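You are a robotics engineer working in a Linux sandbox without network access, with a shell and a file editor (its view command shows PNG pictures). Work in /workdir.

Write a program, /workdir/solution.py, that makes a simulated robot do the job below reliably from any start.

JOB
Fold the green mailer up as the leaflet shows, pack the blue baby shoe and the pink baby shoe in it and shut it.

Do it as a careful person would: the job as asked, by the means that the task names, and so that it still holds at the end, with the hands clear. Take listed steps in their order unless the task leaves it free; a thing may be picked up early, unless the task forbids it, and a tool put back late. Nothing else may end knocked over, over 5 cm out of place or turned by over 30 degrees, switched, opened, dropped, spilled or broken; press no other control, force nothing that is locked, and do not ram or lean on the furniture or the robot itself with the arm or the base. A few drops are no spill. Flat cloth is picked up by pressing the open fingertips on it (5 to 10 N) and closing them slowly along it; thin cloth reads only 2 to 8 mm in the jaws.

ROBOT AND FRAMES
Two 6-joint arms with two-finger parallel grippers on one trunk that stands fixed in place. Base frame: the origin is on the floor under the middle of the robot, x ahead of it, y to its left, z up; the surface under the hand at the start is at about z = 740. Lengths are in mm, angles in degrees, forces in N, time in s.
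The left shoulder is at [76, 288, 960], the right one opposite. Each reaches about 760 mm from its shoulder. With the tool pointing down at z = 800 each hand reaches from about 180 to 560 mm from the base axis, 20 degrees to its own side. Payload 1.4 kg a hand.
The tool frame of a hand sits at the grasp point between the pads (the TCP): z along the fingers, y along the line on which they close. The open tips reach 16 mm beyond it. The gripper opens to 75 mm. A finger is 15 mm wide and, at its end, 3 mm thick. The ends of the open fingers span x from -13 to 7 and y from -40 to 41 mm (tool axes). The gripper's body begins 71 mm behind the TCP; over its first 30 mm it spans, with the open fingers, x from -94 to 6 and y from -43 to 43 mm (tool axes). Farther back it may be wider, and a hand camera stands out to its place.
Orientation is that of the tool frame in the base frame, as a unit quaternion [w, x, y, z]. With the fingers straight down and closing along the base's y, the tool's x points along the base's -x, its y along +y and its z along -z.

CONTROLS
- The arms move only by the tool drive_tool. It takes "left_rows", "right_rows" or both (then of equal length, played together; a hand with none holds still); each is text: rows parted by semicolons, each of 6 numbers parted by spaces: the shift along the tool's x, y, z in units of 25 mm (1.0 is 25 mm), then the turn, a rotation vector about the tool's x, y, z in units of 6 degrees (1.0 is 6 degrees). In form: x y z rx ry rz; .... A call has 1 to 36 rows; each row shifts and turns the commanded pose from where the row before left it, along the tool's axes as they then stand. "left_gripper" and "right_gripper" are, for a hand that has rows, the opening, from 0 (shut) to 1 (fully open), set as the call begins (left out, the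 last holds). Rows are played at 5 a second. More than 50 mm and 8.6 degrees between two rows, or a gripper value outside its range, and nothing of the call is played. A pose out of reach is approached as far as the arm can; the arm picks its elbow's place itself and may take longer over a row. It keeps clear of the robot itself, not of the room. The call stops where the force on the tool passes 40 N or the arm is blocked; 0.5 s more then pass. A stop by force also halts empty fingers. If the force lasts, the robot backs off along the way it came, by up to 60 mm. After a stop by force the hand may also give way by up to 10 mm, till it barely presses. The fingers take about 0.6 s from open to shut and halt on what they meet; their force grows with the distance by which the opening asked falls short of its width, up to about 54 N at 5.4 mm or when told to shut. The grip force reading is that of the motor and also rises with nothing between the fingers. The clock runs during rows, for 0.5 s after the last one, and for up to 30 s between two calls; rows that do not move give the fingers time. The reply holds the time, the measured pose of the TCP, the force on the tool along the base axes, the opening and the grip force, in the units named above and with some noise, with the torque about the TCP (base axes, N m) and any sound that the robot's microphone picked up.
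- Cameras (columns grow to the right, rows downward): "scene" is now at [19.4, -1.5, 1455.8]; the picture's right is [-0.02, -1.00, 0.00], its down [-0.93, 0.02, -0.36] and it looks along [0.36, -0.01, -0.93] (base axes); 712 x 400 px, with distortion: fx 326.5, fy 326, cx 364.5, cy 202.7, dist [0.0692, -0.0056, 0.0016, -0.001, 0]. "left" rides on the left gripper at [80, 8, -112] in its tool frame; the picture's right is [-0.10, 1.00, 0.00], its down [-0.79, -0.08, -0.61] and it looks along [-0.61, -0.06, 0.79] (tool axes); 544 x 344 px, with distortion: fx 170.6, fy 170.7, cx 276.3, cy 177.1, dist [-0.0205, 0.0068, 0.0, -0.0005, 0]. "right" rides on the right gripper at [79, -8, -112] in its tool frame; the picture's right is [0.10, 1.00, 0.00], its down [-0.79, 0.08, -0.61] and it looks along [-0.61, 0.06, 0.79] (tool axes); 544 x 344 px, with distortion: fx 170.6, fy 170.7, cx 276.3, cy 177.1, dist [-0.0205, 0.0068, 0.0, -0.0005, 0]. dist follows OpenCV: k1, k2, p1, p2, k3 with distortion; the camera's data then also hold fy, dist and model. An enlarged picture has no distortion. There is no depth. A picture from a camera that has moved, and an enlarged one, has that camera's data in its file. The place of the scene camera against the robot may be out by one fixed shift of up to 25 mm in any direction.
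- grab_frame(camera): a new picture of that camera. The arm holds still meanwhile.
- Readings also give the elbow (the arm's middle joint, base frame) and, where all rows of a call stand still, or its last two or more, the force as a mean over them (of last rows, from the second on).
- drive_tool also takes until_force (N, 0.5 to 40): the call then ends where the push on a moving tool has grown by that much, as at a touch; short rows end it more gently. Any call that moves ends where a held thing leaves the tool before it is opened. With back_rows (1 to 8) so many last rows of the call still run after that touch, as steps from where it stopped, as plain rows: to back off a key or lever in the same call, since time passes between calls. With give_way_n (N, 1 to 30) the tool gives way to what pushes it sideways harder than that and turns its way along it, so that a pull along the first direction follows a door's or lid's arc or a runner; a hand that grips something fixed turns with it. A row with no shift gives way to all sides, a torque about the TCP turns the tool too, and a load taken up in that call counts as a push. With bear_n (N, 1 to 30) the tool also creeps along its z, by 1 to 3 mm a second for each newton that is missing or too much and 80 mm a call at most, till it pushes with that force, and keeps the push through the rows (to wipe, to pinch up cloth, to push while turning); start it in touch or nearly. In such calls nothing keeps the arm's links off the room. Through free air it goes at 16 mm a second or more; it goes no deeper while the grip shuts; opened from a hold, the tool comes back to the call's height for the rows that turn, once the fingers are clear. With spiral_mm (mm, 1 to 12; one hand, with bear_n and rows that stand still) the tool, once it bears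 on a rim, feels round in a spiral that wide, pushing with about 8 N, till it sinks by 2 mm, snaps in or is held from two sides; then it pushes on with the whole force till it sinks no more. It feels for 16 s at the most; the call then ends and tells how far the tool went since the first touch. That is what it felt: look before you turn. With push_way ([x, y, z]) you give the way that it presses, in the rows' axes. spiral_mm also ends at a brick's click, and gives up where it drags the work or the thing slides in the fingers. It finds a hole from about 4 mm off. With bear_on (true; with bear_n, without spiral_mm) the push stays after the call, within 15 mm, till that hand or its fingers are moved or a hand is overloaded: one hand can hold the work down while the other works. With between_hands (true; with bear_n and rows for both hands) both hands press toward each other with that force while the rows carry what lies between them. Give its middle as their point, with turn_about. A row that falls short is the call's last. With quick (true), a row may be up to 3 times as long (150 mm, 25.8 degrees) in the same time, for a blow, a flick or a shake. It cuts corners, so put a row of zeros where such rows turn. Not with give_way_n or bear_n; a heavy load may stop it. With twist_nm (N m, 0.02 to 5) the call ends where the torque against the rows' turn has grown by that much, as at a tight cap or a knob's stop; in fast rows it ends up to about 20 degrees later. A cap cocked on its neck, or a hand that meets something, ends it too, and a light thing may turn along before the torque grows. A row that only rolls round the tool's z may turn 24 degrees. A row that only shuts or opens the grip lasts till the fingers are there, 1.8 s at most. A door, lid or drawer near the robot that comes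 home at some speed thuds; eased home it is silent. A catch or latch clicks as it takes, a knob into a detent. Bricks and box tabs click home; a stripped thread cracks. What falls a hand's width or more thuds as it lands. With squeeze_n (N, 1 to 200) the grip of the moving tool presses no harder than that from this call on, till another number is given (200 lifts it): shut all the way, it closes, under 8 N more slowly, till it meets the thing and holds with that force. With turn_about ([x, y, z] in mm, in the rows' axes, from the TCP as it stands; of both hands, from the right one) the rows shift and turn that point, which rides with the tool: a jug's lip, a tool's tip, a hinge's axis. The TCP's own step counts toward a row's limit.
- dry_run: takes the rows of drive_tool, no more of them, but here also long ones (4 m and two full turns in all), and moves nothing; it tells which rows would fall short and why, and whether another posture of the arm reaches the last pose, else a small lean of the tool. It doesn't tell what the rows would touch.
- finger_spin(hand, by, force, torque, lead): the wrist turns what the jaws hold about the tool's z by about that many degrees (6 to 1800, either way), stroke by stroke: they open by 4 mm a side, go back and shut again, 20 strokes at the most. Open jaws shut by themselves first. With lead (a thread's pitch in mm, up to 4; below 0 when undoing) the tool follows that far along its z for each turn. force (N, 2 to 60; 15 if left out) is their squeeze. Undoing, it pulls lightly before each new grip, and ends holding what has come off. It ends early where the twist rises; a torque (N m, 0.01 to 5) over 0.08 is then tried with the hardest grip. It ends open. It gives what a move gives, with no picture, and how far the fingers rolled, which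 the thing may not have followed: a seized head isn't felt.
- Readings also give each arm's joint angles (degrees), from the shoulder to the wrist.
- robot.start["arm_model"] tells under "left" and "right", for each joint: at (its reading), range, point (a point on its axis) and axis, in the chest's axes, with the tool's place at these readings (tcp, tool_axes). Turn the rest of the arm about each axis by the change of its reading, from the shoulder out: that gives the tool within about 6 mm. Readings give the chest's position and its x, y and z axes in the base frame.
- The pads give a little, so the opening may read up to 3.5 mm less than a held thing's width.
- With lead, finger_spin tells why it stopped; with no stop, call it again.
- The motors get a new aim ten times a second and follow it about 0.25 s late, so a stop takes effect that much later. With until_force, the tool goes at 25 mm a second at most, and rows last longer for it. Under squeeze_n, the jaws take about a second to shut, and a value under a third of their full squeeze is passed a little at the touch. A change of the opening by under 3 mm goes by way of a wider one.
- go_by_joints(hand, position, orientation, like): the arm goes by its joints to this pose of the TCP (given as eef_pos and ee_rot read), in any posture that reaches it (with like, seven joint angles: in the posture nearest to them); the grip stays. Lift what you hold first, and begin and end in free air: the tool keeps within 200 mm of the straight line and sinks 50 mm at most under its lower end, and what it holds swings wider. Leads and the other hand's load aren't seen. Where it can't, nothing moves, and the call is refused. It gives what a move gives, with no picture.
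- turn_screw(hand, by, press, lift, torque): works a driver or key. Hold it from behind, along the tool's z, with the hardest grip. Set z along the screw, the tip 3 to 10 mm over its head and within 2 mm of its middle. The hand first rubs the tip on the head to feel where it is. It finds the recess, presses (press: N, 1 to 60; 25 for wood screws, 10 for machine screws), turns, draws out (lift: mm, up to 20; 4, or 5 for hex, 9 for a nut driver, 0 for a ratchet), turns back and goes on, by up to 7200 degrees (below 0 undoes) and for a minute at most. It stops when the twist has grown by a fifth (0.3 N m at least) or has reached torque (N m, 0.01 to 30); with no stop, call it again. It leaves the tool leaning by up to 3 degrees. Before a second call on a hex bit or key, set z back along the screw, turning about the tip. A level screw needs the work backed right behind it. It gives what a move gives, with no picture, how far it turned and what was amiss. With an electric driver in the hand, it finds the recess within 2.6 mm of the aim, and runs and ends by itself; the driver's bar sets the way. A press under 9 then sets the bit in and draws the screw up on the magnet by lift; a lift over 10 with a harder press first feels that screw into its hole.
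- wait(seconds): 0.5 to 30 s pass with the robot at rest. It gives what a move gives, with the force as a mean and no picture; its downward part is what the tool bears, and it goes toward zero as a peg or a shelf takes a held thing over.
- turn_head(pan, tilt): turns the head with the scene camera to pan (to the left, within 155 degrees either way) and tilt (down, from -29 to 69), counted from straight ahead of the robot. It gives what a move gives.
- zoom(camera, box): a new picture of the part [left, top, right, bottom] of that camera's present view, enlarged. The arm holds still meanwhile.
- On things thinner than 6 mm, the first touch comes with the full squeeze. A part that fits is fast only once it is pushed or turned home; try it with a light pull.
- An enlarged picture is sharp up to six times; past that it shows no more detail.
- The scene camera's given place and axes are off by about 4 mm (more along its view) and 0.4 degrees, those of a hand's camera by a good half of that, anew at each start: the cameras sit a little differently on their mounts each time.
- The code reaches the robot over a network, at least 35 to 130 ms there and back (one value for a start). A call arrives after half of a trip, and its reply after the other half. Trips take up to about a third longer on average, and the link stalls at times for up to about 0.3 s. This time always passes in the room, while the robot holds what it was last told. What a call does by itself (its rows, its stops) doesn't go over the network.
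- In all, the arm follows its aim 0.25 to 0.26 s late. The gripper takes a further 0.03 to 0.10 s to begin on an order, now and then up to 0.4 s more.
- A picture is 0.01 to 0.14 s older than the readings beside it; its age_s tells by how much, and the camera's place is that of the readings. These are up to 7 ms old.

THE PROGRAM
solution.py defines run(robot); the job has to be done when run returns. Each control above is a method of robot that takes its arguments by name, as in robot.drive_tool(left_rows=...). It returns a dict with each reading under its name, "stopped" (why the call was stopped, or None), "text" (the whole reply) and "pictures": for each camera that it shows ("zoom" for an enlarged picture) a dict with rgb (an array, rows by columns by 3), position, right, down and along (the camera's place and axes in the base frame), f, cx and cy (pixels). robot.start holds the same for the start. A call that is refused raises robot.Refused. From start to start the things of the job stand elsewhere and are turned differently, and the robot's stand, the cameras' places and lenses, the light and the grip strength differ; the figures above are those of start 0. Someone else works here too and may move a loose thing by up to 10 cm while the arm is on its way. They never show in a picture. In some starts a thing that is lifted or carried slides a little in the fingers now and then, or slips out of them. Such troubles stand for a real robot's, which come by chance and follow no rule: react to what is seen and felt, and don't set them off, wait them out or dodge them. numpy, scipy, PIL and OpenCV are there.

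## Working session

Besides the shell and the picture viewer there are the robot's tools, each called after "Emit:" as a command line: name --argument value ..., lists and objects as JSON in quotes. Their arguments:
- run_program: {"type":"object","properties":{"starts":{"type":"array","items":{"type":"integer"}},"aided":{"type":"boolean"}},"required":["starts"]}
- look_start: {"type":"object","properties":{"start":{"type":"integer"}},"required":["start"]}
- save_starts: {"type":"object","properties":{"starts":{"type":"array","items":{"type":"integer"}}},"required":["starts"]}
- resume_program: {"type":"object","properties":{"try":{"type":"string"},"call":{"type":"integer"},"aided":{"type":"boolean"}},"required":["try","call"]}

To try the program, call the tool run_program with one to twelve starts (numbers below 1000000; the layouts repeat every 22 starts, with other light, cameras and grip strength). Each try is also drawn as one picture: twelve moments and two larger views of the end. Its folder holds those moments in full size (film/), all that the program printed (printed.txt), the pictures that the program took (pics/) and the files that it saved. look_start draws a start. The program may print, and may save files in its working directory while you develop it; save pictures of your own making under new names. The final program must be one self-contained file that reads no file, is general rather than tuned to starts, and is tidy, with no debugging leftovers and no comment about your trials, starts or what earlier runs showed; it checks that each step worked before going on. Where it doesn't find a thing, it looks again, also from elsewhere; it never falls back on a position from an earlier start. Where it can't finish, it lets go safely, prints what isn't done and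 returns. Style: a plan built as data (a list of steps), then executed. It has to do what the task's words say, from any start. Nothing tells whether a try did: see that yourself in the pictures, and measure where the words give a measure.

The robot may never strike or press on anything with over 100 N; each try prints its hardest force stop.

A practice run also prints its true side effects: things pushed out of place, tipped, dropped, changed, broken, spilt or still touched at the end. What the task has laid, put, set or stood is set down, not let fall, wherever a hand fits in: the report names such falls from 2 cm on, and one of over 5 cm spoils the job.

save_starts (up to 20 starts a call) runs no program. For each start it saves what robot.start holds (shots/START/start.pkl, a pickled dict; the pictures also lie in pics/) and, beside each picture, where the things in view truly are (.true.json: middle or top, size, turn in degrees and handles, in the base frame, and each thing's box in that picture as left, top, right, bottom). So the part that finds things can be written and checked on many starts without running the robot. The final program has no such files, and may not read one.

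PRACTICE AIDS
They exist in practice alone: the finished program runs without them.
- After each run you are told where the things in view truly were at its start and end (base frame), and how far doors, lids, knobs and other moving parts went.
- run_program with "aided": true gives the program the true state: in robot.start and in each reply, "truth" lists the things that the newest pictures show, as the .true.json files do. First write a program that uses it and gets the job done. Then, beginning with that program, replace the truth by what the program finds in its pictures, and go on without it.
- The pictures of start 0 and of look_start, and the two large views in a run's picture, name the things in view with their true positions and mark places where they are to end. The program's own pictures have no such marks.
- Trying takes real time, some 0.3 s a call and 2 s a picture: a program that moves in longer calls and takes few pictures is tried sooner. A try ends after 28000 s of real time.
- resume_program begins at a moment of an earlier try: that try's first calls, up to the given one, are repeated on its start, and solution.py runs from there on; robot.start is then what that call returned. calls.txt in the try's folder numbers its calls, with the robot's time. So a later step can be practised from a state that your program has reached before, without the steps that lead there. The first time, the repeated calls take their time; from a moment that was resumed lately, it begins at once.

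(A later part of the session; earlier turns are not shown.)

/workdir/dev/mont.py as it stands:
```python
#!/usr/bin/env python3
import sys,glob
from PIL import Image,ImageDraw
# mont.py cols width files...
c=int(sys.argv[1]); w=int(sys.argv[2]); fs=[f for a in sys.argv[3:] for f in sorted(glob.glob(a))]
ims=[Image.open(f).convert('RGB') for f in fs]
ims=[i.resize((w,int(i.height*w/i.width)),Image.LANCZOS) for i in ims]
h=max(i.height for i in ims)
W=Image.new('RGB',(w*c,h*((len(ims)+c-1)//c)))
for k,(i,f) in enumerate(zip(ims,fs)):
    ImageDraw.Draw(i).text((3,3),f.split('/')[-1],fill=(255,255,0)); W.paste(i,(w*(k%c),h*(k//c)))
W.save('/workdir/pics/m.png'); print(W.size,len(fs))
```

```bash
cd /workdir/dev; ls -d ../runs/096*; cat ll.py; ./ll.py 096_start111 | tail -60 | cut -c1-220
```

```text
../runs/096_start111
../runs/096_start112
../runs/096_start113
../runs/096_start114
../runs/096_start116
../runs/096_start118
../runs/096_start123
../runs/096_start124
../runs/096_start125
../runs/096_start127
../runs/096_start129
../runs/096_start131
#!/usr/bin/env python3
import re,sys,numpy as np
def rows(run):
    tr={int(l.split()[0]):l for l in open(f'/workdir/runs/{run}/trace.txt')}
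    for l in open(f'/workdir/runs/{run}/lid.txt'):
        g=lambda k:float((re.findall(k+r'=(-?\d+)',l)+['nan'])[0])
        b=[np.array(s.replace(',',' ').split(),float) for s in re.findall(r'\[([^\]]*)\]',l)]; n=int(l.split()[0])
        r=tr[n-1].split('|')[2]; aim=np.array(re.findall(r'\[([^\]]*)\]',r)[0].split(),float)
        yield dict(n=n,b=g('bac'),L=g('lid'),T=g('tuc'),wl=g('Lwin'),wr=g('Rwin'),at=b[0],e=b[1],F=b[2],aim=aim,w=int(re.findall(r' w(\d+)',r)[0]))
def geo(b,L,T):
    d=lambda a:np.array([np.cos(np.radians(a)),np.sin(np.radians(a))])
    h=np.array([63.7,1.3])+72.3*d(b); c=h+123*d(b+L); return h,c,c+66*d(b+L+T),d(b+L+T),d(b+L+T-90)
if __name__=='__main__':
    for a in sys.argv[1:]:
        run,*rg=a.split(':'); print('==',run); R=list(rows(run)); R=R[int(rg[0]):int(rg[1])] if rg else R; x0=R[0]['at'][0]
        for r in R:
            h,c,t,al,no=geo(r['b'],r['L'],r['T']); p=(r['aim']+r['e'])[1:]-[r['at'][0]-x0,0]
            print('%d b%.0f L%.0f T%.0f w%.0f/%.0f dx%.0f tip(%.0f,%.0f) aim(%.0f,%.0f) e(%.0f,%.0f) Fz%.0f d%.0f off%.0f'%(r['n'],r['b'],r['L'],r['T'],r['wl'],r['wr'],r['at'][0]-x0,*t,*r['aim'][1:],*r['e'][1:],r['F'][2],(p-c)@al,(p-c)@no))
== 096_start111
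604 b84 L0 T48 w90/nan dx0 tip(40,245) aim(75,236) e(-4,1) Fz2 d39 off18
606 b84 L13 T91 wnan/94 dx0 tip(-9,186) aim(22,193) e(2,-4) Fz4 d33 off-1
608 b88 L18 T89 wnan/94 dx0 tip(-31,175) aim(-10,176) e(8,3) Fz3 d37 off-3
610 b88 L34 T91 w90/94 dx0 tip(-54,142) aim(-29,156) e(1,-1) Fz2 d36 off-3
613 b88 L53 T76 w90/94 dx0 tip(-82,111) aim(9,150) e(-3,-4) Fz2 d-25 off-25
615 b88 L56 T76 w90/94 dx1 tip(-84,103) aim(6,138) e(-2,0) Fz3 d-23 off-29
617 b88 L60 T79 w90/94 dx1 tip(-83,90) aim(6,129) e(-3,-0) Fz3 d-20 off-36
619 b88 L63 T82 w90/94 dx1 tip(-81,80) aim(5,120) e(-4,-1) Fz5 d-14 off-42
621 b88 L67 T82 w90/94 dx2 tip(-81,70) aim(4,113) e(-3,-1) Fz3 d-13 off-44
623 b88 L68 T83 w90/94 dx3 tip(-80,67) aim(4,108) e(-1,-0) Fz2 d-10 off-48
625 b88 L69 T83 w90/94 dx3 tip(-80,64) aim(4,101) e(-1,1) Fz2 d-6 off-51
627 b88 L74 T74 w90/94 dx4 tip(-88,57) aim(7,95) e(-2,-0) Fz2 d-15 off-53
629 b88 L76 T62 w90/94 dx4 tip(-98,60) aim(8,89) e(1,1) Fz2 d-27 off-54
631 b88 L83 T52 w90/94 dx4 tip(-104,48) aim(4,80) e(6,1) Fz2 d-37 off-50
633 b88 L88 T35 w90/94 dx4 tip(-113,48) aim(4,69) e(5,5) Fz11 d-48 off-39
636 b89 L88 T33 w90/94 dx4 tip(-115,47) aim(4,69) e(4,5) Fz9 d-51 off-37
638 b89 L56 Tnan w90/94 dx4 tip(nan,nan) aim(-0,200) e(5,2) Fz0 dnan offnan
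681 b88 L-3 T41 w90/94 dx7 tip(38,249) aim(-18,125) e(1,1) Fz-0 d3 off-123
683 b88 L-3 T41 w90/94 dx7 tip(38,249) aim(75,236) e(-3,0) Fz1 d39 off14
685 b88 L26 T54 w90/94 dx9 tip(-48,200) aim(22,193) e(-3,-7) Fz1 d6 off-1
689 b88 L25 T53 w85/94 dx10 tip(-46,203) aim(22,193) e(-3,-7) Fz1 d9 off-3
693 b88 L25 T53 wnan/94 dx8 tip(-46,203) aim(22,193) e(-3,-7) Fz0 d7 off-2
695 b88 L32 T53 wnan/93 dx7 tip(-61,188) aim(-10,176) e(5,2) Fz2 d16 off-4
697 b88 L46 T53 w88/93 dx7 tip(-85,154) aim(-29,156) e(2,2) Fz1 d15 off-2
700 b88 L59 T57 w89/93 dx7 tip(-97,114) aim(9,150) e(-6,-4) Fz4 d-32 off-8
702 b88 L64 T57 w89/93 dx10 tip(-100,99) aim(6,138) e(-7,-2) Fz5 d-30 off-11
704 b88 L70 T57 w89/93 dx10 tip(-102,82) aim(6,129) e(-6,-2) Fz5 d-35 off-15
706 b88 L75 T57 w89/93 dx11 tip(-102,67) aim(5,120) e(-7,-3) Fz4 d-35 off-19
708 b88 L76 T57 w89/93 dx14 tip(-102,64) aim(4,113) e(-4,-1) Fz4 d-32 off-21
710 b88 L78 T57 w89/93 dx16 tip(-101,58) aim(4,108) e(0,-1) Fz2 d-32 off-26
712 b88 L79 T57 w89/93 dx16 tip(-101,55) aim(4,101) e(5,2) Fz1 d-34 off-31
714 b88 L79 T56 w89/93 dx15 tip(-102,56) aim(7,95) e(6,3) Fz0 d-35 off-38
716 b88 L78 T56 w89/93 dx15 tip(-102,59) aim(8,89) e(6,2) Fz1 d-31 off-44
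718 b88 L82 T52 w89/93 dx14 tip(-104,51) aim(4,80) e(8,2) Fz2 d-31 off-46
720 b88 L88 T38 w89/93 dx14 tip(-111,45) aim(4,69) e(7,6) Fz10 d-41 off-37
723 b89 L88 T37 w89/93 dx14 tip(-113,43) aim(4,69) e(7,5) Fz9 d-42 off-36
725 b89 L56 Tnan w89/93 dx14 tip(nan,nan) aim(-0,200) e(6,2) Fz0 dnan offnan
```

```bash
cd /workdir/dev; grep -n "    def \|^class \|^def " p6.py; sed -n 1,75p p6.py
```

```text
6:def ray(out, deg):
10:def leaning(outward, toward_robot):
15:def forking(toward_robot):
20:def finger(axes, opening, side):
25:def astride(angle, opening=FULL_OPENING):
33:def on_panel(panel, u, v, off, folds):
83:class Job:
86:    def __init__(self, robot):
95:    def look(self, doubts=None):
102:    def lid_from_aside(self, arm):
116:    def park(self, *arms):
130:    def let_go(self, arm):
143:    def withdraw(self, arm):
152:    def take_hold(self, arm, hold):
159:    def change_hold(self, arm, hold):
164:    def clear_hands(self):
178:    def recover(self, doubts):
186:    def pin(self, arm, pin):
192:    def clamp(self, arm):
202:    def back_up(self, arm):
204:        def behind(gap, u=-12):
213:    def prop_lid(self, arm):
219:    def survey(self, _):
224:    def calibrate(self, arm):
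243:    def plan_room(self, _):
257:    def clear_way(self, _):
271:    def slide_blank(self, _):
286:    def stroke(self, goal):
308:    def centre(self, _):
332:    def pry(self, arm, flap):
350:    def lift_back(self, arm):
352:        def swing(angle):
364:    def bend(self, arm, swing, first, top, last, pace):
370:    def fold_back(self, arm):
371:        def swing(angle):
372:            def ramp(angles, values):
382:    def fold_front(self, arm):
383:        def swing(angle):
395:    def turn_ear(self, arm, ear):
397:        def swing(angle, push=2.5):
410:    def right_back(self, arm):
411:        def swing(angle):
419:    def right_front(self, arm):
420:        def swing(angle):
429:    def lay_wing(self, arm):
431:        def swing(angle):
439:    def raise_side(self, arm):
441:        def rise(angle):
454:    def gather_side(self, arm):
456:        def over(wall, opening=ROLL_OPENING):
467:    def roll_side(self, arm):
488:    def seat(self, arm, squeeze):
504:    def nearer_arm(self, shoe):
507:    def seek_shoe(self, colour):
520:    def shoe_under(self, arm, colour, *guesses):
525:    def grasp(self, arm, shoe, leans=(0, 10, 18, 26)):
535:    def pick_up(self, arm, colour):
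562:    def set_down(self, arm, floor):
574:    def loose_besides(self, shoe):
577:    def parking(self, arm, shoe):
580:    def headroom(self, shoe, path):
585:    def carry(self, arm, shoe, spot):
596:    def bring_beside(self, arm, shoe):
603:    def filling(self):
609:    def pack(self, _, colour):
620:    def put_in(self, arm, colour):
638:    def behind_wing(self, angle, push=0, **folds):
640:        def point(off):
645:    def fold_wing(self, arm):
647:        def swing(angle, push=3.5):
662:    def square_wings(self, _):
674:    def fold_tuck(self, arm):
676:        def roll(angle, lean, depth=12):
695:    def shut_lid(self, arm):
697:        def point(panel, v, off, lid, tuck=0):
700:        def on_tuck(lid, tuck, v=298, off=-1, push=2.5):
703:        def move(*path, backing=0, opening=None):
707:        def check_free():
745:    def raise_lid(self, arm):
747:        def swing(lid, tuck):


# ---------------------------------------------------------------- the work
# Paths are given as for the right hand; the left hand does them mirrored.

def ray(out, deg):
    return cos(deg) * out + sin(deg) * Z


def leaning(outward, toward_robot):
    """Tool axes of a hand that leans to its own side and toward the robot, its jaws closing along u."""
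    return turn(V, outward) @ turn(U, toward_robot) @ tool(0, 180, -90)


def forking(toward_robot):
    """Tool axes of a hand that leans toward the robot, its jaws closing in the plane in which the lid swings."""
    return turn(U, toward_robot) @ turn(V, 21) @ tool(0, 90, 0)


def finger(axes, opening, side):
    """The tip of the open finger that stands on a given side."""
    return SHUT_TIP + (opening / 2 + 1) * np.sign(axes[:, 1] @ side) * V


def astride(angle, opening=FULL_OPENING):
    """The pose in which the inner of the open fingers holds a side's inner part at an angle over its upright wall."""
    axes = leaning(np.interp(angle, (180, 207), (16, 0)), 38)
    pushing = vec(85, 22, 74) + np.interp(angle, (100, 180, 230), (53, 58, 55)) * ray(U, angle)
    pushing += np.interp(angle, (180, 230), (4, 2)) * ray(U, angle - 90)
    return Way(pushing + opening / 2 * axes[:, 1] * np.sign(axes[0, 1]), axes)


def on_panel(panel, u, v, off, folds):
    """The point that lies `off` before the inner face of a panel at its point u, v."""
    rot, shift = Mailer(0, 0, 0, folds).placements[panel]
    return rot @ vec(u, v, CARD / 2 + off) + shift - TABLE_Z * Z


BESIDE = Way(vec(230, -20, 125), tool(35, 180, -90))
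BESIDE_WING = Way(vec(195, 30, 125), tool(55, 165, -35))
BLANK_VIEWS = [Way(vec(*at), axes) for at, axes in (
    ((120, 0, 150), tool(0, 0, -90)), ((150, -20, 130), tool(35, 180, -90)), ((140, -30, 130), tool(58, 165, -100)),
    ((50, 70, 150), tool(22, 110, -90)), ((90, -10, 140), leaning(10, 33)), ((60, 0, 170), tool(15, 150, -150)),
    ((120, -80, 170), tool(6, -90, -50)), ((120, 0, 150), tool(10, 90, 0)), ((90, -10, 180), forking(40)))]

Pin = namedtuple("Pin", "at axes newtons brace above")
ON_FAR_SIDE = Pin((-110, 0, 0), tool(40, 180, -90), 24, (-2, 0, 0), 60)
ON_LID = Pin((0, 185, 0), tool(38, 125, -80), 24, (-2, 0, 0), 90)
ON_BASE_REAR = Pin((-48, 50, 0), tool(45, 190, -60), 27, (0, -6, 0), 70)
ON_BASE = Pin((50, -20, 0), tool(38, 160, -20), 20, (0, 0, 0), 60)
ON_NEAR_SIDE = Pin((148, 0, 0), tool(32, 180, -90), 26, (0, 0, 0), 60)
ON_RIDGE = Pin((76, -48, 69), tool(66, 180, -90), 18, (0, 0, 0), 25)
IN_BOX = Pin((14, -12, 0), leaning(15, 22), 18, (0, 0, 0), 115)

Flap = namedtuple("Flap", "edge out length axes top push pace")
INNER_EDGE = Flap(vec(236.8, 0, 0), U, 73, tool(9, 180, -90), 60, 8, 8)
WING_EDGE = Flap(vec(139.5, 203, 0), U, 62.5, turn(V, 7) @ turn(Z, -8) @ tool(26, 90, -90), 55, 8, 8)
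FRONT_EDGE = Flap(vec(62, -136, 0), -V, 72.3, tool(7, 90, 0), 70, 15, 15)

# ahead: how many degrees before the ear the swing begins; lead: the way in to that point; each row of swing: the ear's angle,
# how far from its crease and how high it is pushed, the angle that its wall gives way to, and the stance of the tool.
Ear = namedtuple("Ear", "wall out ahead lead swing")
BACK_EAR = Ear("back", V, 33, vec((59, 32, 46), (30, 16, 23)),
               vec((0, 36, 16, 87, 55, 155, -115), (50, 36, 16, 87, 55, 172, -98), (95, 36, 16, 86, 55, 148, -114),
                   (125, 36, 16, 75, 55, 136, -126), (150, 36, 16, 68, 55, 114, -112)))
FRONT_EAR = Ear("front", -V, 5, vec((65, 0, 45), (37, -27, 10), (0, -27, 0)),
                vec((-10, 44, 15, 87, 55, 190, -85), (45, 44, 15, 87, 55, 178, -92), (90, 43, 15, 87, 55, 160, -106),
                    (125, 43, 14, 85, 55, 158, -110), (150, 43, 14, 83, 55, 168, -110)))

ROLL_OPENING = 62  # less than a side's inner part is long, so that its edge cannot get between the jaws
SHOE_GRIP_HEIGHT = 18
# For each shoe's place in the box: the pose of the hand above it and the one in it.
SLOTS = [[Way(vec(0, v, z), turn(V, 8) @ turn(U, toward_robot) @ tool(0, 0, 0)) for v, z, toward_robot in slot]
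         for slot in (((5, 110, 13), (22, 38, 12)), ((-23, 110, 5), (-23, 38, -3)))]
```

```bash
cd /workdir/dev; sed -n 76,218p p6.py; sed -n 636,755p p6.py
```

```text
# Each row: the lid's angle; the opening and the lean of the jaws astride its corner, which set the tuck's angle; the v of the
# lid at which the rear finger lies; the force that it takes, along v and z.
LID_SWING = ((38, 43, 17, 232, 1.8, -2.0), (44, 43, 17, 224, 2, -2), (49, 43, 17, 218, 2, -2), (54, 43, 17, 213, 2, -1.8),
             (59, 47, 17, 210, 1.6, -1.8), (63, 51, 15, 207, 1.2, -2), (68, 58, 12, 204, 0.8, -2), (72, 66, 8, 199, 0, -2.5),
             (77, 75, 4, 196, 0, -3), (86, 75, -3, 198, 0, -4), (96, 75, -12, 198, 0, -4))


class Job:
    """What the robot knows, and the things that it can do."""

    def __init__(self, robot):
        self.robot = robot
        self.hands, self.eyes = Hands(robot), Eyes(robot)
        self.holds = {}  # how each hand holds the mailer, if it does
        self.shoes, self.packed, self.filled = {}, set(), 0
        self.mailer = self.room = self.route = None
        self.lid_limp = False
        self.place = Mailer(*HOME, -90)  # where the mailer is folded

    def look(self, doubts=None):
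        if doubts is ANY_LID:
            lid = self.lid_from_aside(self.hands.right)
            self.mailer = self.mailer.changed(folds={"lid": max(lid, 0), "tuck": 88 if lid > 70 else 45})
            doubts = lid < 30 and {"lid": (-5, 35)}
        self.mailer = self.hands.frame = measure(self.eyes.mailer_view(self.mailer), self.mailer, doubts or {})

    def lid_from_aside(self, arm):
        """The lid's angle: where a hand's camera, from two heights, begins to see card along the arc of the far edge."""
        angles, covered = np.arange(-15, 101), True
        arc = np.array([self.hands.to_base(arm, on_panel("lid", -74, 245, -1, {**self.mailer.folds, "lid": angle}), None).at
                        for angle in angles])
        self.withdraw(arm)
        for way in vec(190, -20, 250), BESIDE:
            self.hands.travel(arm, way, rest=1)
            picture = self.eyes.hand_view(arm)
            covered &= is_card(picture.sample(picture.tint, picture.project(arc)))
        return angles[np.cumsum(1 - 4 * covered).argmax()]

    # ------------------------------------------------------------ coming and going

    def park(self, *arms):
        aims = {}
        for arm in arms or self.hands.both:
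            if arm in self.holds:
                self.withdraw(arm)
            arm.work_with(SHUT_TIP)
            arm.bias = np.zeros(3)
            rest = Way(vec(270, -440 * arm.side, TABLE_Z + 210), tool(0, 0, 180))
            rise = max(TABLE_Z + 160 - arm.aim.at[2], 0) * (Z + 0.5 * (rest.at - arm.aim.at) * [1, 1, 0] / 250)
            aims[arm] = [arm.aim, Way(arm.aim.at + rise, arm.aim.axes), rest]
        self.hands.follow(aims, pace=40)
        for arm in aims:
            self.hands.renew(arm)

    def let_go(self, arm):
        """Lets go, and returns the point above the walls that the hand can draw out to."""
        hands = self.hands
        self.holds.pop(arm, None)
        if arm.aim.force.any():
            hands.move(arm, hands.aimed(arm) + 2 * Z)
        arm.work_with(SHUT_TIP)
        at = hands.aimed(arm)
        back = Z if arm.squeezing else hands.own(arm, arm.aim.at - arm.aim.axes[:, 2]) - at
        if arm.squeezing:
            hands.grip(arm, min(arm.opening + 22, FULL_OPENING))
        return at + np.clip((115 - at[2]) / max(back[2], 0.1), 0, 150) * back

    def withdraw(self, arm):
        """Takes a hand to wait beside the mailer."""
        hands = self.hands
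        out, beside = hands.to_base(arm, self.let_go(arm), arm.aim.axes), hands.to_base(arm, BESIDE, None, self.place)
        if np.linalg.norm(out.at - beside.at) > 15:
            arm.bias = np.zeros(3)
            hands.follow({arm: [arm.aim, out, beside]})
            hands.renew(arm)

    def take_hold(self, arm, hold):
        if hold is None or hold is NEAR_SIDE and self.mailer.folds[f"{arm.name} outer"] > 12:
            self.withdraw(arm)
        elif self.holds.get(arm) is not hold:
            self.change_hold(arm, hold)
            self.look()

    def change_hold(self, arm, hold):
        self.withdraw(arm)
        self.holds[arm] = hold
        hold[0](self, arm, *hold[1:])

    def clear_hands(self):
        """Sets down what a hand carries, lets go of the mailer and parks both arms."""
        for arm in sorted(self.hands.both, key=self.holds.__contains__):
            with suppress(Failed):
                if arm.load and arm.opening > 20:
                    at = self.hands.aimed(arm)
                    self.hands.move(arm, vec(*at[:2], 115), vec(max(at[0], 200), at[1], 115))
                    self.set_down(arm, TABLE_Z)
            arm.load = None
            with suppress(Failed):
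                self.hands.travel(arm, self.let_go(arm))
            with suppress(Failed):
                self.park(arm)

    def recover(self, doubts):
        self.clear_hands()
        with suppress(Failed):
            if doubts or self.mailer and any(self.mailer.folds.values()):
                self.look(doubts)
            else:
                self.mailer = self.eyes.find_blank()

    def pin(self, arm, pin):
        """Pins the card to the table with the shut fingertips, braced against a push that is to come."""
        at = vec(*pin.at)
        self.hands.travel(arm, Way(at + pin.above * Z, pin.axes), at + 16 * Z, opening=0)
        self.hands.press({arm: at + CARD * Z}, pin.newtons, vec(*pin.brace))

    def clamp(self, arm):
        """Takes the finished side wall between the fingers."""
        hands, at = self.hands, vec(84.6, -12, 47)
        hands.travel(arm, Way(vec(170, -10, 115), leaning(0, 45)), at + 50 * Z, opening=34)
        hands.settle(arm, within=1.5, tries=2)
        hands.move(arm, at, pace=15, rest=1)
        hands.settle(arm, within=1.5, tries=2)
        hands.grip(arm, 0, 7, newtons=20)
        hands.move(arm, Way(at, None, -14 * Z), rest=1)

    def back_up(self, arm):
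        """Lays the shut fingers behind the back wall, so that the box cannot slide away from the robot."""
        def behind(gap, u=-12):
            return on_panel("back", u, 88, -8.3 - gap, self.mailer.folds)

        steep, flat = (turn(Z, skew) @ turn(U, self.mailer.folds["back"] - 90) @ tool(lean, 180, -90)
                       for skew, lean in ((-4, 52), (2, 62)))
        self.hands.travel(arm, vec(180, 50, 115), Way(behind(26, 110) + 30 * Z, steep), Way(behind(13), flat), opening=0)
        self.hands.settle(arm, within=1.5, tries=2)
        self.hands.move(arm, behind(0), pace=5, rest=1)

    def prop_lid(self, arm):
        """Lays the shut fingers before a wing's edge, so that a lid with a limp crease stays up while its tuck is bent."""
        self.hands.travel(arm, Way(vec(170, -25, 160), tool(72, 168, -100)), vec(62, -25, 160), vec(62, -5, 160), opening=0)

    # ------------------------------------------------------------ getting ready

    # ------------------------------------------------------------ the lid

    def behind_wing(self, angle, push=0, **folds):
        """The pose of a shut hand that lies behind a wing at an angle."""
        def point(off):
            return on_panel("right wing", 117, 179, off, {**self.mailer.folds, **folds, "right wing": angle})
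        at = point(-5 - 8 * np.clip(1 - angle / 50, 0, 1))
        return Way(at, tool(65, 165, -15), push * np.clip(angle / 15, 0, 1) * (point(1) - point(0)))

    def fold_wing(self, arm):
        """Folds a wing onto the lid, following the lid as that gives way, first forward and then back."""
        def swing(angle, push=3.5):
            phases = 0, 25, 70, 110, 150
            return self.behind_wing(angle, push, back=np.interp(angle, phases, (back, forward, forward, 85, 85)),
                                    lid=np.interp(angle, phases, (lid, 4, 3, -2, -8)))

        hands, (back, lid, wing) = self.hands, (self.mailer.folds[name] for name in ("back", "lid", f"{arm.name} wing"))
        first, forward = min(wing, 0) - 15, 89.5 if wing < 45 else 85
        start = swing(first)
        hands.travel(arm, BESIDE_WING, Way(start.at + vec(55, 8, 15), start.axes), start, opening=0)
        hands.move(arm, *map(swing, steps(first, 165, 10)), pace=10, rest=1)
        hands.wait(10)
        hands.move(arm, *[swing(angle, 0) for angle in steps(160, 75, 10)], pace=8)
        hands.move(arm, vec(150, 10, 125))
        self.mailer = self.mailer.changed(folds={f"{arm.name} wing": 90})

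    def square_wings(self, _):
        """Nudges both wings in, since a wing that stands out lands on the side wall."""
        hands = self.hands
        for arm in hands.both:
            self.withdraw(arm)
        hands.move_together({arm: [BESIDE_WING, self.behind_wing(30)] for arm in hands.both}, dict.fromkeys(hands.both, 0))
        hands.move_together({arm: map(self.behind_wing, steps(40, 108, 12)) for arm in hands.both}, pace=8, rest=3)
        hands.move_together({arm: [self.behind_wing(90), self.behind_wing(70)] for arm in hands.both}, pace=6)
        hands.move_together({arm: [vec(150, 10, 125), BESIDE] for arm in hands.both})
        self.mailer = self.mailer.changed(folds={"back": 84, "lid": 0, "tuck": 46})
        self.look()

    def fold_tuck(self, arm):
        """Takes the tuck between the fingers and rolls it forward; it has to stay springy to hold the lid."""
        def roll(angle, lean, depth=12):
            at = on_panel("tuck", 15, 259 + depth, 0, {**self.mailer.folds, "tuck": angle})
            return Way(at, forking(lean), 1.5 * min(1, angle / 30) * V)

        hands, start = self.hands, roll(0, 25, 30)
        hands.travel(arm, Way(vec(150, -20, 230), start.axes), start.at - 65 * start.axes[:, 2], opening=60)
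        hands.settle(arm, within=2, tries=2)
        hands.move(arm, start, pace=12)
        hands.move(arm, roll(10, 30, 14), opening=26, pace=8)
        hands.grip(arm, 14)
        hands.move(arm, *[roll(angle, angle + 10) for angle in steps(20, 76, 8)], roll(91, 86), pace=8, rest=1)
        hands.grip(arm, 5)
        hands.wait(10)
        hands.grip(arm, FULL_OPENING)
        away = roll(60, 65, 25)
        hands.move(arm, Way(away.at, away.axes), away.at + 70 * ray(-V, 35), vec(150, -50, 250))
        self.withdraw(hands.other(arm))
        self.mailer = self.mailer.changed(folds={"tuck": 46})

    def shut_lid(self, arm):
        """Forks the corner of lid and tuck, swings it down, steers the tuck behind the front wall and presses the lid."""
        def point(panel, v, off, lid, tuck=0):
            return on_panel(panel, 0, v, off, {"back": back, "lid": lid + 90 - back, "tuck": tuck})

        def on_tuck(lid, tuck, v=298, off=-1, push=2.5):
            return Way(point("tuck", v, off, lid, tuck), forking(np.interp(lid, (8, 30), (35, 17))), push * ray(V, lid - 105))

        def move(*path, backing=0, opening=None):
            hands.move_together({arm: path, helper: [Way(hands.aimed(helper), None, -backing * V)]},
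                                opening and {arm: opening}, pace=5, rest=1)

        def check_free():
            if arm.force[2] > 12 or (hands.where(arm) - hands.aimed(arm))[1] > 17:
                hands.travel(arm, Way(hands.where(arm) + 10 * Z, forking(42)), vec(0, -65, 255), vec(120, -40, 270),
                             opening=FULL_OPENING, pace=10)
                self.mailer = self.mailer.changed(folds={"left wing": 60, "right wing": 60})
                raise Failed("the lid sticks")

        hands, helper, back = self.hands, self.hands.other(arm), 84
        if self.lid_limp:
            self.change_hold(helper, PROP_LID)
        arm.work_with(finger(forking(30), 64, -V))
        behind = on_tuck(-3, 35, 294, -19, 0)
        hands.travel(arm, Way(vec(120, -40, 270), forking(35)), behind.at + vec(0, -18, 32), behind, opening=64)
        arm.make_up_lag(0.5)
        move(on_tuck(-3, 47, 294, push=0), on_tuck(0, 62, 295), on_tuck(5, 90))
        if self.lid_limp:
            self.change_hold(helper, BACK_UP)
        self.lid_limp, back = True, 88
        for lid, tuck in (19, 93), (31, 96):
            arm.make_up_lag(0.4)
            move(on_tuck(lid, tuck), backing=2)
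            check_free()
        hands.grip(arm, LID_SWING[0][1], 2)
        for lid, opening, lean, v, *force in LID_SWING:
            arm.make_up_lag(0.4 * (arm.force[2] < 7))
            arm.work_with(finger(forking(30), opening, V))
            move(Way(point("lid", v, -2, lid), forking(lean), vec(0, *force)), backing=force[0], opening=opening)
            if lid < 60:
                check_free()
            elif 70 < lid < 90 and arm.force[2] > 9:  # the tuck stands on a shoe: eased, it springs to the front wall
                arm.bias = np.zeros(3)
                move(hands.where(arm) + 5 * Z)
        hands.wait(10)
        hands.move(helper, hands.aimed(helper) + 15 * V)
        hands.move(arm, hands.aimed(arm) + 10 * Z, vec(0, 10, 150), Way(vec(0, 10, 200), forking(10)), vec(150, 0, 200), pace=12)
        self.withdraw(helper)
        self.mailer = self.mailer.changed(folds={"back": back, "lid": 180 - back, "tuck": 88})

    def raise_lid(self, arm):
        """Lifts a lid that hangs half shut by its tuck, and holds it back until it stays up."""
        def swing(lid, tuck):
            return Way(on_panel("tuck", 54, 288, 19, {**folds, "lid": lid, "tuck": tuck}), tool(72, 168, -100))

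        hands, folds = self.hands, self.mailer.folds
        start, end = swing(folds["lid"] + 2, folds["tuck"]), swing(20, folds["tuck"] - 10)
        hands.travel(arm, Way(start.at + 110 * U, start.axes), start, opening=0, pace=15)
        hands.move(arm, *[swing(lid, folds["tuck"] - 20) for lid in steps(folds["lid"], -22, 6)], pace=12, rest=1)
        hands.wait(10)
        hands.move(arm, swing(0, folds["tuck"] - 15), end, end.at + 110 * U, pace=12)
```

```bash
cd /workdir/dev; ./ll.py 096_start114:15:40 096_start112:0:8| cut -c1-220
```

```text
== 096_start114
687 b88 L88 T31 w93/96 dx0 tip(-115,52) aim(4,69) e(4,6) Fz11 d-55 off-36
689 b88 L57 Tnan w93/96 dx0 tip(nan,nan) aim(-0,200) e(3,2) Fz0 dnan offnan
735 b88 L-3 T41 w94/96 dx3 tip(38,249) aim(-45,125) e(-2,0) Fz-0 d17 off-144
737 b88 L-3 T41 w94/96 dx3 tip(38,249) aim(75,236) e(-4,1) Fz0 d38 off17
739 b88 L28 T52 w93/96 dx6 tip(-52,198) aim(22,193) e(-2,-9) Fz0 d-1 off0
743 b88 L27 T52 wnan/96 dx6 tip(-50,200) aim(22,193) e(-1,-8) Fz-0 d-0 off0
747 b88 L26 T52 wnan/96 dx3 tip(-48,202) aim(22,193) e(-1,-8) Fz1 d-1 off-0
749 b88 L33 T52 wnan/95 dx1 tip(-63,187) aim(-10,176) e(7,3) Fz1 d7 off-1
751 b88 L47 T52 w88/95 dx1 tip(-86,152) aim(-29,156) e(3,2) Fz0 d6 off-2
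754 b88 L61 T53 w89/95 dx3 tip(-100,112) aim(9,150) e(-6,-5) Fz3 d-39 off-7
756 b88 L65 T53 w89/95 dx4 tip(-103,100) aim(6,138) e(-6,-1) Fz3 d-39 off-10
758 b88 L72 T53 w89/95 dx5 tip(-105,80) aim(6,129) e(-5,-2) Fz3 d-44 off-15
760 b88 L76 T53 w89/95 dx6 tip(-105,68) aim(5,120) e(-5,-0) Fz4 d-45 off-18
762 b88 L79 T53 w89/95 dx6 tip(-104,59) aim(4,113) e(-4,-1) Fz3 d-44 off-22
764 b88 L80 T53 w89/95 dx10 tip(-104,56) aim(4,108) e(0,-1) Fz2 d-41 off-26
766 b88 L81 T53 w89/95 dx9 tip(-104,53) aim(4,101) e(4,1) Fz2 d-43 off-32
768 b88 L82 T53 wnan/95 dx7 tip(-103,50) aim(7,95) e(4,0) Fz1 d-43 off-39
770 b88 L81 T53 w89/95 dx7 tip(-104,53) aim(8,89) e(6,1) Fz1 d-41 off-46
772 b88 L84 T52 w89/95 dx7 tip(-103,45) aim(4,80) e(8,1) Fz2 d-38 off-49
774 b88 L88 T36 w89/95 dx7 tip(-112,47) aim(4,69) e(7,6) Fz10 d-48 off-39
777 b89 L88 T34 wnan/95 dx7 tip(-114,46) aim(4,69) e(7,6) Fz10 d-50 off-36
779 b89 L56 Tnan w89/95 dx6 tip(nan,nan) aim(-0,200) e(1,3) Fz0 dnan offnan
== 096_start112
627 b84 L0 T48 w92/nan dx0 tip(40,245) aim(75,236) e(-3,-0) Fz1 d38 off18
629 b84 L13 T90 w92/94 dx0 tip(-9,187) aim(22,193) e(2,-3) Fz4 d33 off-1
631 b88 L20 T91 w92/94 dx0 tip(-34,169) aim(-10,176) e(6,2) Fz2 d35 off-1
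633 b88 L36 T90 w92/94 dx0 tip(-57,139) aim(-29,156) e(-0,-1) Fz1 d33 off-2
636 b88 L46 T99 w92/94 dx2 tip(-59,109) aim(9,150) e(-3,-4) Fz3 d-1 off-27
638 b88 L48 T102 w92/94 dx2 tip(-57,103) aim(6,138) e(-4,-0) Fz4 d6 off-30
640 b88 L52 T110 w92/94 dx2 tip(-51,91) aim(6,129) e(-2,0) Fz5 d12 off-36
642 b88 L56 T116 w92/94 dx2 tip(-45,81) aim(5,120) e(0,1) Fz4 d18 off-40
```

```bash
cd /workdir/dev; cat pic.py; cat tr.sh; ./tr.sh 096_start111 676 694 l 200; ls ../runs/096_start111/pics | tail -45 | tr '\n' ' '
```

```text
#!/usr/bin/env python3
# pic.py RUN cols width call... : montage of the pictures taken at those calls
import sys,glob,subprocess
d=glob.glob(f'/workdir/runs/{sys.argv[1]}')[0]
calls=[int(l.split()[0]) for l in open(d+'/calls.txt') if l.split()[-1] in('zoom','grab_frame')]
fs=sorted(glob.glob(d+'/pics/*.png')); fs=[f for f in fs if not f.split('/')[-1].startswith('000')]
z=[f for f in fs if 'zoom' in f]; zc=[int(l.split()[0]) for l in open(d+'/calls.txt') if l.split()[-1]=='zoom']
M=dict(zip(zc[::-1],z[::-1]))
if __name__=='__main__': subprocess.run(['python3','/workdir/dev/mont.py',*sys.argv[2:4],*[M[min(M,key=lambda k:abs(k-int(c)))] for c in sys.argv[4:]]])
#!/bin/bash
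# tr.sh RUN from to l|r
k=2; [ $4 = r ] && k=3
awk -v a=$2 -v b=$3 '$1>=a && $1<=b' /workdir/runs/$1/trace.txt | sed -E 's/ q\[[^]]*\]/@/g' | awk -F'|' -v k=$k '{split($k,p,"@"); split($3,q,"@"); print $1 p[1] q[2]}' | tr -s ' ' | cut -c1-${5:-150}
676 1297.7 change_hold>back_up l [-12. 73.9 24.9] e[0.6 -1.7 -4. ] F[0.5 4.7 -1.7] w0 
678 1300.6 change_hold>withdraw l [223.6 -20.1 125. ] e[-4.3 0.4 1.3] F[-0.5 2.2 -0.9] w0 
679 1301.4 change_hold>withdraw l [223.6 -20.1 125. ] e[-2.2 -1.4 0.2] F[0.9 3. -1.1] w0 
680 1304.2 change_hold>prop_lid l [62. -5. 160.] e[0.4 -3.4 0.9] F[-0.2 -0.7 0.5] w0 
682 1309.8 shut_lid l [62. -5. 160.] e[0.5 -2.1 0.4] F[0.4 -2.6 1.2] w0 
684 1313.9 shut_lid l [62. -5. 160.] e[0.5 -1.9 0.3] F[1.2 -2.3 1.1] w0 
686 1316.0 change_hold>withdraw l [223.6 -20.1 125. ] e[-5.3 5.1 1.8] F[-0.3 -3.7 0.8] w0 
687 1316.8 change_hold>withdraw l [223.6 -20.1 125. ] e[-1.8 1.3 0.8] F[0. -2. -0.3] w0 
688 1319.8 change_hold>back_up l [-12. 86.6 24.1] e[4.2 -4.4 -1.9] F[1.1 -3.8 2.4] w0 
690 1320.9 back_up>settle l [-12. 86.6 24.1] e[-1.8 3.5 1.1] F[0.8 -3.5 1.3] w0 
691 1321.9 back_up>settle l [-12. 86.6 24.1] e[-0.5 0.1 -1.7] F[0.8 1.9 -0.5] w0 
692 1323.3 change_hold>back_up l [-12. 73.7 25. ] e[0.2 -0.1 -4. ] F[-0. 4.9 -2. ] w0 
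694 1325.8 shut_lid l [-12. 73.7 25. ] e[-2. -1.5 -1.8] F[-1.1 4. -2.3] w0 
740_zoom.png 742_zoom.json 742_zoom.png 745_zoom.json 745_zoom.png 749_zoom.json 749_zoom.png 753_zoom.json 753_zoom.png 755_zoom.json 755_zoom.png 757_zoom.json 757_zoom.png 760_zoom.json 760_zoom.png 762_zoom.json 762_zoom.png 764_zoom.json 764_zoom.png 766_zoom.json 766_zoom.png 768_zoom.json 768_zoom.png 770_zoom.json 770_zoom.png 772_zoom.json 772_zoom.png 774_zoom.json 774_zoom.png 776_zoom.json 776_zoom.png 778_zoom.json 778_zoom.png 780_zoom.json 780_zoom.png 783_zoom.json 783_zoom.png 785_zoom.json 785_zoom.png 791_zoom.json 791_zoom.png 793_zoom.json 793_zoom.png 794_zoom.json 794_zoom.png 
```

```bash
cd /workdir/dev; sed -n 1,70p p1.py
```

```text
# ---------------------------------------------------------------- the mailer
# Mailer frame: origin under the middle of the base, u to the right, v toward the lid, z up.

CARD = 2.6
Panel = namedtuple("Panel", "parent hinge out outline")


def both_halves(half):
    return half + [(-u, v) for u, v in half[::-1]]


def cut_blank():
    """The panels of the flat blank: each one's parent, a point of its crease, the way out from it and its outline."""
    ear = [(84.2, 67), (139.5, 67), (143.5, 71), (143.5, 118.3), (119, 132), (84.2, 134.3)]
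    wing = [(77, 138), (86, 139.5), (97, 144.5), (108, 152), (119, 163), (130, 177), (139.5, 191.5), (139.5, 230),
            (77, 253)]
    panels = {
        "base": (None, (0, 0), V, both_halves([(87.6, -63.7), (87.6, 63.7)])),
        "front": ("base", (0, -63.7), -V, both_halves([(5, -126), (11, -136), (84.2, -136), (84.2, -63.7)])),
        "back": ("base", (0, 63.7), V, both_halves([(84.2, 63.7), (84.2, 136)])),
        "lid": ("back", (0, 136), V, both_halves([(77, 136), (77, 259)])),
        "tuck": ("lid", (0, 259), V, both_halves([(71.7, 259), (71.7, 303), (70, 311), (66, 318), (59, 323), (50, 325)])),
    }
    for name, side in (("right", 1), ("left", -1)):
        for part, parent, outline in (
                ("front ear", "front", [(u, -v) for u, v in ear[::-1]]),
                ("back ear", "back", ear),
                ("wing", "lid", wing),
                ("outer", "base", [(87.6, -65), (160.6, -65), (160.6, 65), (87.6, 65)]),
                ("top", name + " outer", [(160.6, -61), (166.6, -61), (166.6, 61), (160.6, 61)]),
                ("inner", name + " top", [(166.6, -61), (236.8, -57.5), (236.8, 57.5), (166.6, 61)])):
            panels[f"{name} {part}"] = (parent, (side * outline[0][0], 0), side * U,
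                                        [(side * u, v) for u, v in outline[::side]])
    return {name: Panel(parent, vec(*hinge, CARD / 2), out, np.array([(u, v, CARD / 2) for u, v in outline]))
            for name, (parent, hinge, out, outline) in panels.items()}


PANELS = cut_blank()


def draw_blank():
    """A map of the flat blank, two cells to the mm, that holds the index of the panel in each cell."""
    cells = np.full((1400, 1400), -1, np.int16)
    for index, panel in enumerate(PANELS.values()):
        cv2.fillPoly(cells, [np.round(panel.outline[:, 1::-1] * 2 + 700).astype(np.int32)], index)
    return cells


BLANK = draw_blank()


def panel_at(points):
    cell = np.clip(points[..., :2] * 2 + 700.5, 0, 1399).astype(int)
    return BLANK[cell[..., 0], cell[..., 1]]


Rim = namedtuple("Rim", "panel at along out crease")


def trace_rims(pitch=5):
    """Points on the outlines of all panels, the ways along and out there, and the crease that runs there, if any."""
    found = []
    for index, panel in enumerate(PANELS.values()):
        for a, b in zip(panel.outline, np.roll(panel.outline, -1, 0)):
            count = int(np.linalg.norm(b - a) / pitch)
            found += [(index, a + (b - a) * (k + 0.5) / count, unit(b - a)) for k in range(count)]
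    index, at, along = map(np.array, zip(*found))
    out = np.cross(along, Z)
    neighbour = panel_at(at + out)
```

```bash
cd /workdir/dev; cat mont.py | tail -5; ./pic.py 096_start111 3 500 681 683 685
```

```text
h=max(i.height for i in ims)
W=Image.new('RGB',(w*c,h*((len(ims)+c-1)//c)))
for k,(i,f) in enumerate(zip(ims,fs)):
    ImageDraw.Draw(i).text((3,3),f.split('/')[-1],fill=(255,255,0)); W.paste(i,(w*(k%c),h*(k//c)))
W.save('/workdir/pics/m.png'); print(W.size,len(fs))
(1500, 279) 3
```

View /workdir/pics/m.png

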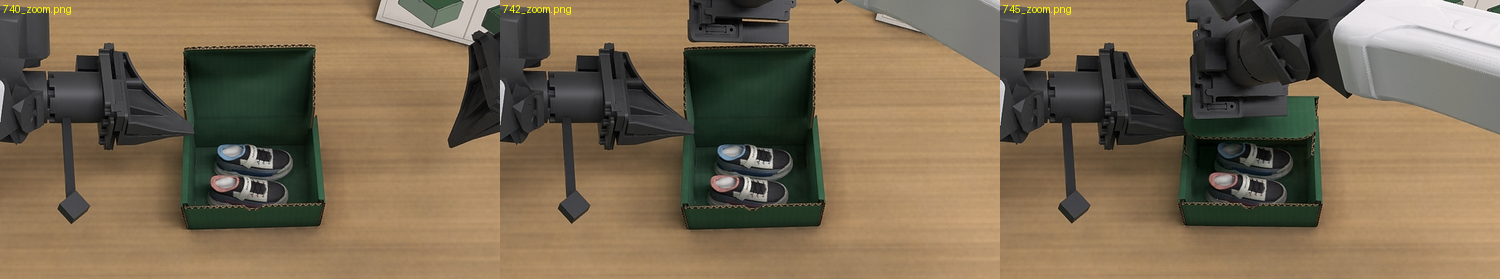

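```bash
cd /workdir/dev; sed -n 439,502p p6.py; grep -h "Trouble" ../runs/096_start1{14,29}/printed.txt; grep -n "stop\|STOP" ../runs/096_start1{14,29}/trace.txt | cut -c1-200 | head; cat roll.py | head -30
```

```text
    def raise_side(self, arm):
        """Raises a side and swings its inner part over the ears, opening the jaws around it."""
        def rise(angle):
            at = vec(87.6, 22, 0) + np.interp(angle, (4, 24), (143, radius)) * ray(U, angle)
            return Way(at, leaning(25 - angle / 9, 38), -2 * max(0, 1 - angle / 60) * ray(U, angle))

        hands, radius = self.hands, np.interp(self.mailer.folds[f"{arm.name} inner"], (13, 19), (127, 118))
        hands.travel(arm, Way(vec(260, 22, 110), leaning(25, 38)), vec(255, 22, 25), opening=0)
        floor = hands.touch(arm, vec(252, 22, 0)) + 3
        hands.move(arm, vec(252, 22, floor), vec(232, 22, floor), *map(rise, steps(5, 85, 6)), astride(100, 0), pace=12, rest=1)
        for angle, opening in ((120, 36), (145, 75)):
            hands.move(arm, astride(angle, opening), opening=opening, pace=8)
        hands.move(arm, *map(astride, steps(150, 180, 10)), pace=8, rest=1)
        hands.grip(arm, ROLL_OPENING, 3)

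    def gather_side(self, arm):
        """Takes a side that has sprung half open between the jaws again."""
        def over(wall, opening=ROLL_OPENING):
            pose = astride(np.interp(wall, (45, 90), (170, 190)), opening)
            return Way(pose.at + 73 * (ray(U, wall) - Z), pose.axes)

        hands, wall = self.hands, self.mailer.folds[f"{arm.name} outer"]
        start = over(wall, FULL_OPENING)
        hands.travel(arm, Way(start.at + vec(20, 0, 70), start.axes), opening=FULL_OPENING)
        hands.move(arm, start, pace=8)
        hands.grip(arm, ROLL_OPENING, 3)
        hands.move(arm, *map(over, steps(wall, 90, 15)), pace=8, rest=1)

    def roll_side(self, arm):
        """Rolls the inner part of a side down between the jaws and presses it home."""
        hands, helper, folds = self.hands, self.hands.other(arm), self.mailer.folds
        (self.gather_side if folds[f"{arm.name} top"] + folds[f"{arm.name} inner"] > 75 else self.raise_side)(arm)
        if np.linalg.norm(arm.lag()) > 15:
            hands.travel(arm, hands.where(arm) + 10 * Z, hands.where(arm) + 75 * Z, opening=FULL_OPENING, pace=10)
            raise Failed(f"the {arm.name} wall is not between the fingers")
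        if self.holds[helper][0] is Job.pin:
            self.change_hold(helper, NEAR_SIDE)
        hands.move(arm, *[astride(angle, ROLL_OPENING) for angle in (190, 199, 207)], pace=6, rest=1)
        for angle, opening in (222, 45), (240, 38):
            hands.grip(arm, opening, 3)
            if arm.force[2] < 12:
                hands.move(arm, astride(angle, opening), pace=4, rest=1)
        if arm.opening > 45 or not any(self.seat(arm, squeeze) for squeeze in (5, 7, 9)):
            hands.grip(arm, FULL_OPENING)
            hands.move(arm, *map(astride, (205, 180)), astride(180).at + vec(45, 0, 50), pace=10)
            raise Failed(f"the {arm.name} inner wall does not click home")
        parts = "outer", "top", "inner", "front ear", "back ear"
        self.mailer = self.mailer.changed(folds={f"{arm.name} {part}": 90 for part in parts})

    def seat(self, arm, squeeze):
        """Pinches the double wall and presses on its ridge with the gripper's body; tells whether the tabs clicked."""
        hands = self.hands
        hands.grip(arm, 0, 6)
        hands.grip(arm, 0, 4, squeeze)
        if not 6 < arm.opening < 11:
            return False
        across, height, hands.heard = hands.where(arm)[0], 22, ""
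        while "click" not in hands.heard and np.linalg.norm(arm.force) < 35 and height > -12:
            height -= 4 if arm.force[2] < 12 else 2
            hands.move(arm, vec(across, 23, height), pace=4, rest=1)
        hands.move(arm, vec(across, 23, 16), pace=4)
        return "click" in hands.heard

    # ------------------------------------------------------------ the shoes
Trouble in the step 'lift the edge of the front flap': it measures front 5 degrees.
Trouble in the step 'fold the left wall over the ears until it clicks': a move was cut short (stopped in row 5 (left hand): the force on the tool passed its limit at 40 N (the readings are from after the stop); the commanded pose is now the measured one).
Trouble in the step 'shut the lid with its tuck inside': it measures lid 55 degrees.
Trouble in the step 'shut the lid with its tuck inside': it measures lid 54 degrees.
Trouble in the step 'lift the edge of the front flap': it measures front 7 degrees.
Trouble in the step 'fold the right wall over the ears until it clicks': a move was cut short (stopped in row 2 (right hand): the force on the tool passed its limit at 40 N (the readings are from after the stop); the commanded pose is now the measured one).
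../runs/096_start114/trace.txt:371:435 869.7 roll_side>raise_side | l [79.7  22.  126.9] e[164.    -0.4 -123.4] F[-0.7 -0.6 -1.7] w0 q[-20  30 138 -21  60  -9] | r [88.1 -11.6  47. ] e[-1.8  1.8 -0.7]
../runs/096_start129/trace.txt:353:413 817.7 roll_side>seat | l [148.   -0.    3.2] e[0.4 -2.2 -2.4] F[1.7 1.4 6.6] w0 q[7  43 107  25  60   4] | r [81.5 23.  -4. ] e[4.   7.7 21.3] F[2.2 -7.3 17.3] w
../runs/096_start129/trace.txt:557:649 1265.2 fold_tuck>grip | l [-12.3  74.8  24.7] e[0.8 -2.1 -4.1] F[-1.   0.9  0.1] w0 q[16 66 76 14 33 29] | r [15.   85.7 209.2] e[3.2 -1.1  0.1] F[0.8 -0.7  0.9]
import re,glob,sys,numpy as np
for run in sorted(glob.glob('/workdir/runs/'+sys.argv[1])):
    L=open(run+'/trace.txt').readlines()
    for i,l in enumerate(L):
        if 'seat' in l.split()[2] and 'seat' not in L[i-1].split()[2]:
            P=lambda l,k:[np.array(x.split(),float) for x in re.findall(r'\[([^\]]*)\]',l.split('|')[k])[:4]]
            k=1 if abs(P(l,1)[0][2]-27.4)<1 else 2
            W=lambda l:re.findall(r' w(\d+)',l.split('|')[k])[0]
            print(run[-2:],'lr'[k-1],' | '.join('%d,%d F%d,%d w%s'%(*P(x,k)[1][::2].round(),*P(x,k)[2][::2].round(),W(x)) for x in (L[i-7],L[i-5],L[i-3],L[i-1],L[i],L[i+1])),P(L[i+2],k)[3].astype(int))
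```

```bash
cd /workdir/dev; ./tr.sh 096_start114 424 440 l 230; echo; ./tr.sh 096_start129 395 418 r 200; grep -n "fold the left wall over" -B6 -A3 ../runs/096_start114/printed.txt | cut -c1-260 | head -30
```

```text
424 846.0 lay_wing l [105. 40.7 140.5] e[-0.2 -4.6 -1.1] F[0.3 -0.5 -0.4] w0 
425 851.4 lay_wing l [120.3 89.8 135.7] e[1.1 -0.2 2.8] F[-0.3 -3.2 0.3] w0 
426 853.0 lay_wing l [170. 0. 140.] e[3.8 2.8 0.1] F[0.5 2. -0.8] w0 
427 855.0 withdraw l [219.4 -33.6 125. ] e[1.1 7.1 -0.9] F[-1.1 -1.5 -1.3] w0 
428 855.7 withdraw l [219.4 -33.6 125. ] e[-0.6 1.1 1.2] F[-0.5 0.4 0.7] w0 
430 863.3 roll_side>raise_side l [255. 22. 25.] e[-4.2 -5. 0.4] F[0.8 -0. 0.9] w0 
431 864.6 raise_side>touch l [252. 22. 12.6] e[-1.9 0. 2. ] F[0.6 -0.8 1.3] w0 
432 865.6 touch>settle l [252. 22. 12.6] e[-0.4 -1.1 -0.9] F[-0.1 -1.5 1.7] w0 
433 866.9 raise_side>touch l [252. 22. 6.6] e[0.7 -1.2 -0.8] F[-1.2 -0.6 1.2] w0 
434 868.3 raise_side>touch l [252. 22. 2.6] e[0.1 -1.1 0. ] F[0.5 -0.9 5. ] w0 
435 869.7 roll_side>raise_side l [79.7 22. 126.9] e[164. -0.4 -123.4] F[-0.7 -0.6 -1.7] w0 stopped in row 5 (left hand): the force on the tool passed its limit at 40 N (the readings are from after the stop); the commanded pose is 
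437 871.6 recover>clear_hands l [292.4 -70.9 111. ] e[7. 3.1 -1.4] F[-0.5 0.4 -2. ] w0 
438 874.0 clear_hands>park l [356.6 -136.4 210. ] e[1. 6.4 -0.5] F[-0.5 -1.7 -0.5] w0 
439 874.8 clear_hands>park l [356.6 -136.4 210. ] e[0.8 2.3 0. ] F[1. 0.7 0.2] w0 
440 876.3 clear_hands>let_go l [356.6 -136.4 210. ] e[0.5 2.2 -0. ] F[0.8 1.1 0.2] w0 

395 792.0 pin>press r [63. 22. 67.7] e[0.1 0.1 2.9] F[0.8 -0.6 1.1] w62 
396 793.6 pin>press r [63. 22. 67.7] e[-0. 0.2 2.9] F[0.8 0.4 1.9] w62 
397 794.8 pin>press r [63. 22. 67.7] e[-0. 0.2 2.9] F[1.5 -0. 2.4] w62 
398 796.8 roll_side r [64.4 22. 51. ] e[-5.9 2.5 4.8] F[2.3 -1.8 1.4] w62 
399 798.2 roll_side>grip r [64.4 22. 51. ] e[-0.2 2.1 3.8] F[3.4 -1.6 2.2] w45 
400 799.9 roll_side r [64.7 22. 38.6] e[1.1 2.2 4. ] F[1. 0.5 3.1] w45 
401 801.8 roll_side>grip r [64.7 22. 38.6] e[4.2 2. 3.4] F[2.9 -0.6 3. ] w36 
402 803.9 roll_side r [74.8 22. 27.4] e[-3.7 4.6 6.3] F[-0.4 -1.2 3.6] w38 
403 806.2 seat>grip r [74.8 22. 27.4] e[7. 2.9 4.4] F[4.1 -1.9 2.7] w8 
404 807.6 seat>grip r [74.8 22. 27.4] e[6.7 2.9 4.1] F[4.5 -1.5 3.7] w10 
405 809.0 roll_side>seat r [81.5 23. 18. ] e[3.1 4.2 8.8] F[1.4 -3.1 8.4] w9 
406 810.2 roll_side>seat r [81.5 23. 14. ] e[3. 5.2 8.9] F[2.9 -2.8 7.8] w9 
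407 811.4 roll_side>seat r [81.5 23. 10. ] e[3. 6.1 8.9] F[2.2 -2.7 9.5] w9 
408 812.6 roll_side>seat r [81.5 23. 6. ] e[3.2 6.3 11.3] F[4.9 -8.7 18.8] w9 
409 813.6 roll_side>seat r [81.5 23. 4. ] e[3.2 6. 12.7] F[3.5 -6.5 24.3] w9 
410 814.6 roll_side>seat r [81.5 23. 2. ] e[3.8 6. 13.7] F[2.8 -9.1 29.4] w9 
411 815.6 roll_side>seat r [81.5 23. 0. ] e[4.2 5.4 13.6] F[2.9 -8.6 30.2] w9 
412 816.6 roll_side>seat r [81.5 23. -2. ] e[5. 5. 13.8] F[2. -8.7 31.8] w9 
413 817.7 roll_side>seat r [81.5 23. -4. ] e[4. 7.7 21.3] F[2.2 -7.3 17.3] w10 stopped in row 2 (right hand): the force on the tool passed its limit at 40 N (the readings are from after the stop); the
415 819.7 let_go>grip r [85.4 30.7 17.3] e[-5.5 3.5 1.2] F[-1. -2.3 7.6] w31 
416 821.2 recover>clear_hands r [85.4 30.7 115. ] e[-2.9 -1.4 -6.1] F[-0.8 1.5 -2.3] w31 
417 824.2 clear_hands>park r [463.8 -139.2 210. ] e[1.2 6.1 -3. ] F[-0.7 -1. -1. ] w31 
418 825.0 clear_hands>park r [463.8 -139.2 210. ] e[0.8 1.9 -1.2] F[1.5 3.5 0.7] w31 
1-Trouble in the step 'lift the edge of the front flap': it measures front 5 degrees.
2:Trouble in the step 'fold the left wall over the ears until it clicks': a move was cut short (stopped in row 5 (left hand): the force on the tool passed its limit at 40 N (the readings are from after the stop); the commanded pose is now the measured one).
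3-Trouble in the step 'shut the lid with its tuck inside': it measures lid 55 degrees.
4-Trouble in the step 'shut the lid with its tuck inside': it measures lid 54 degrees.
5-gave up at 20
```

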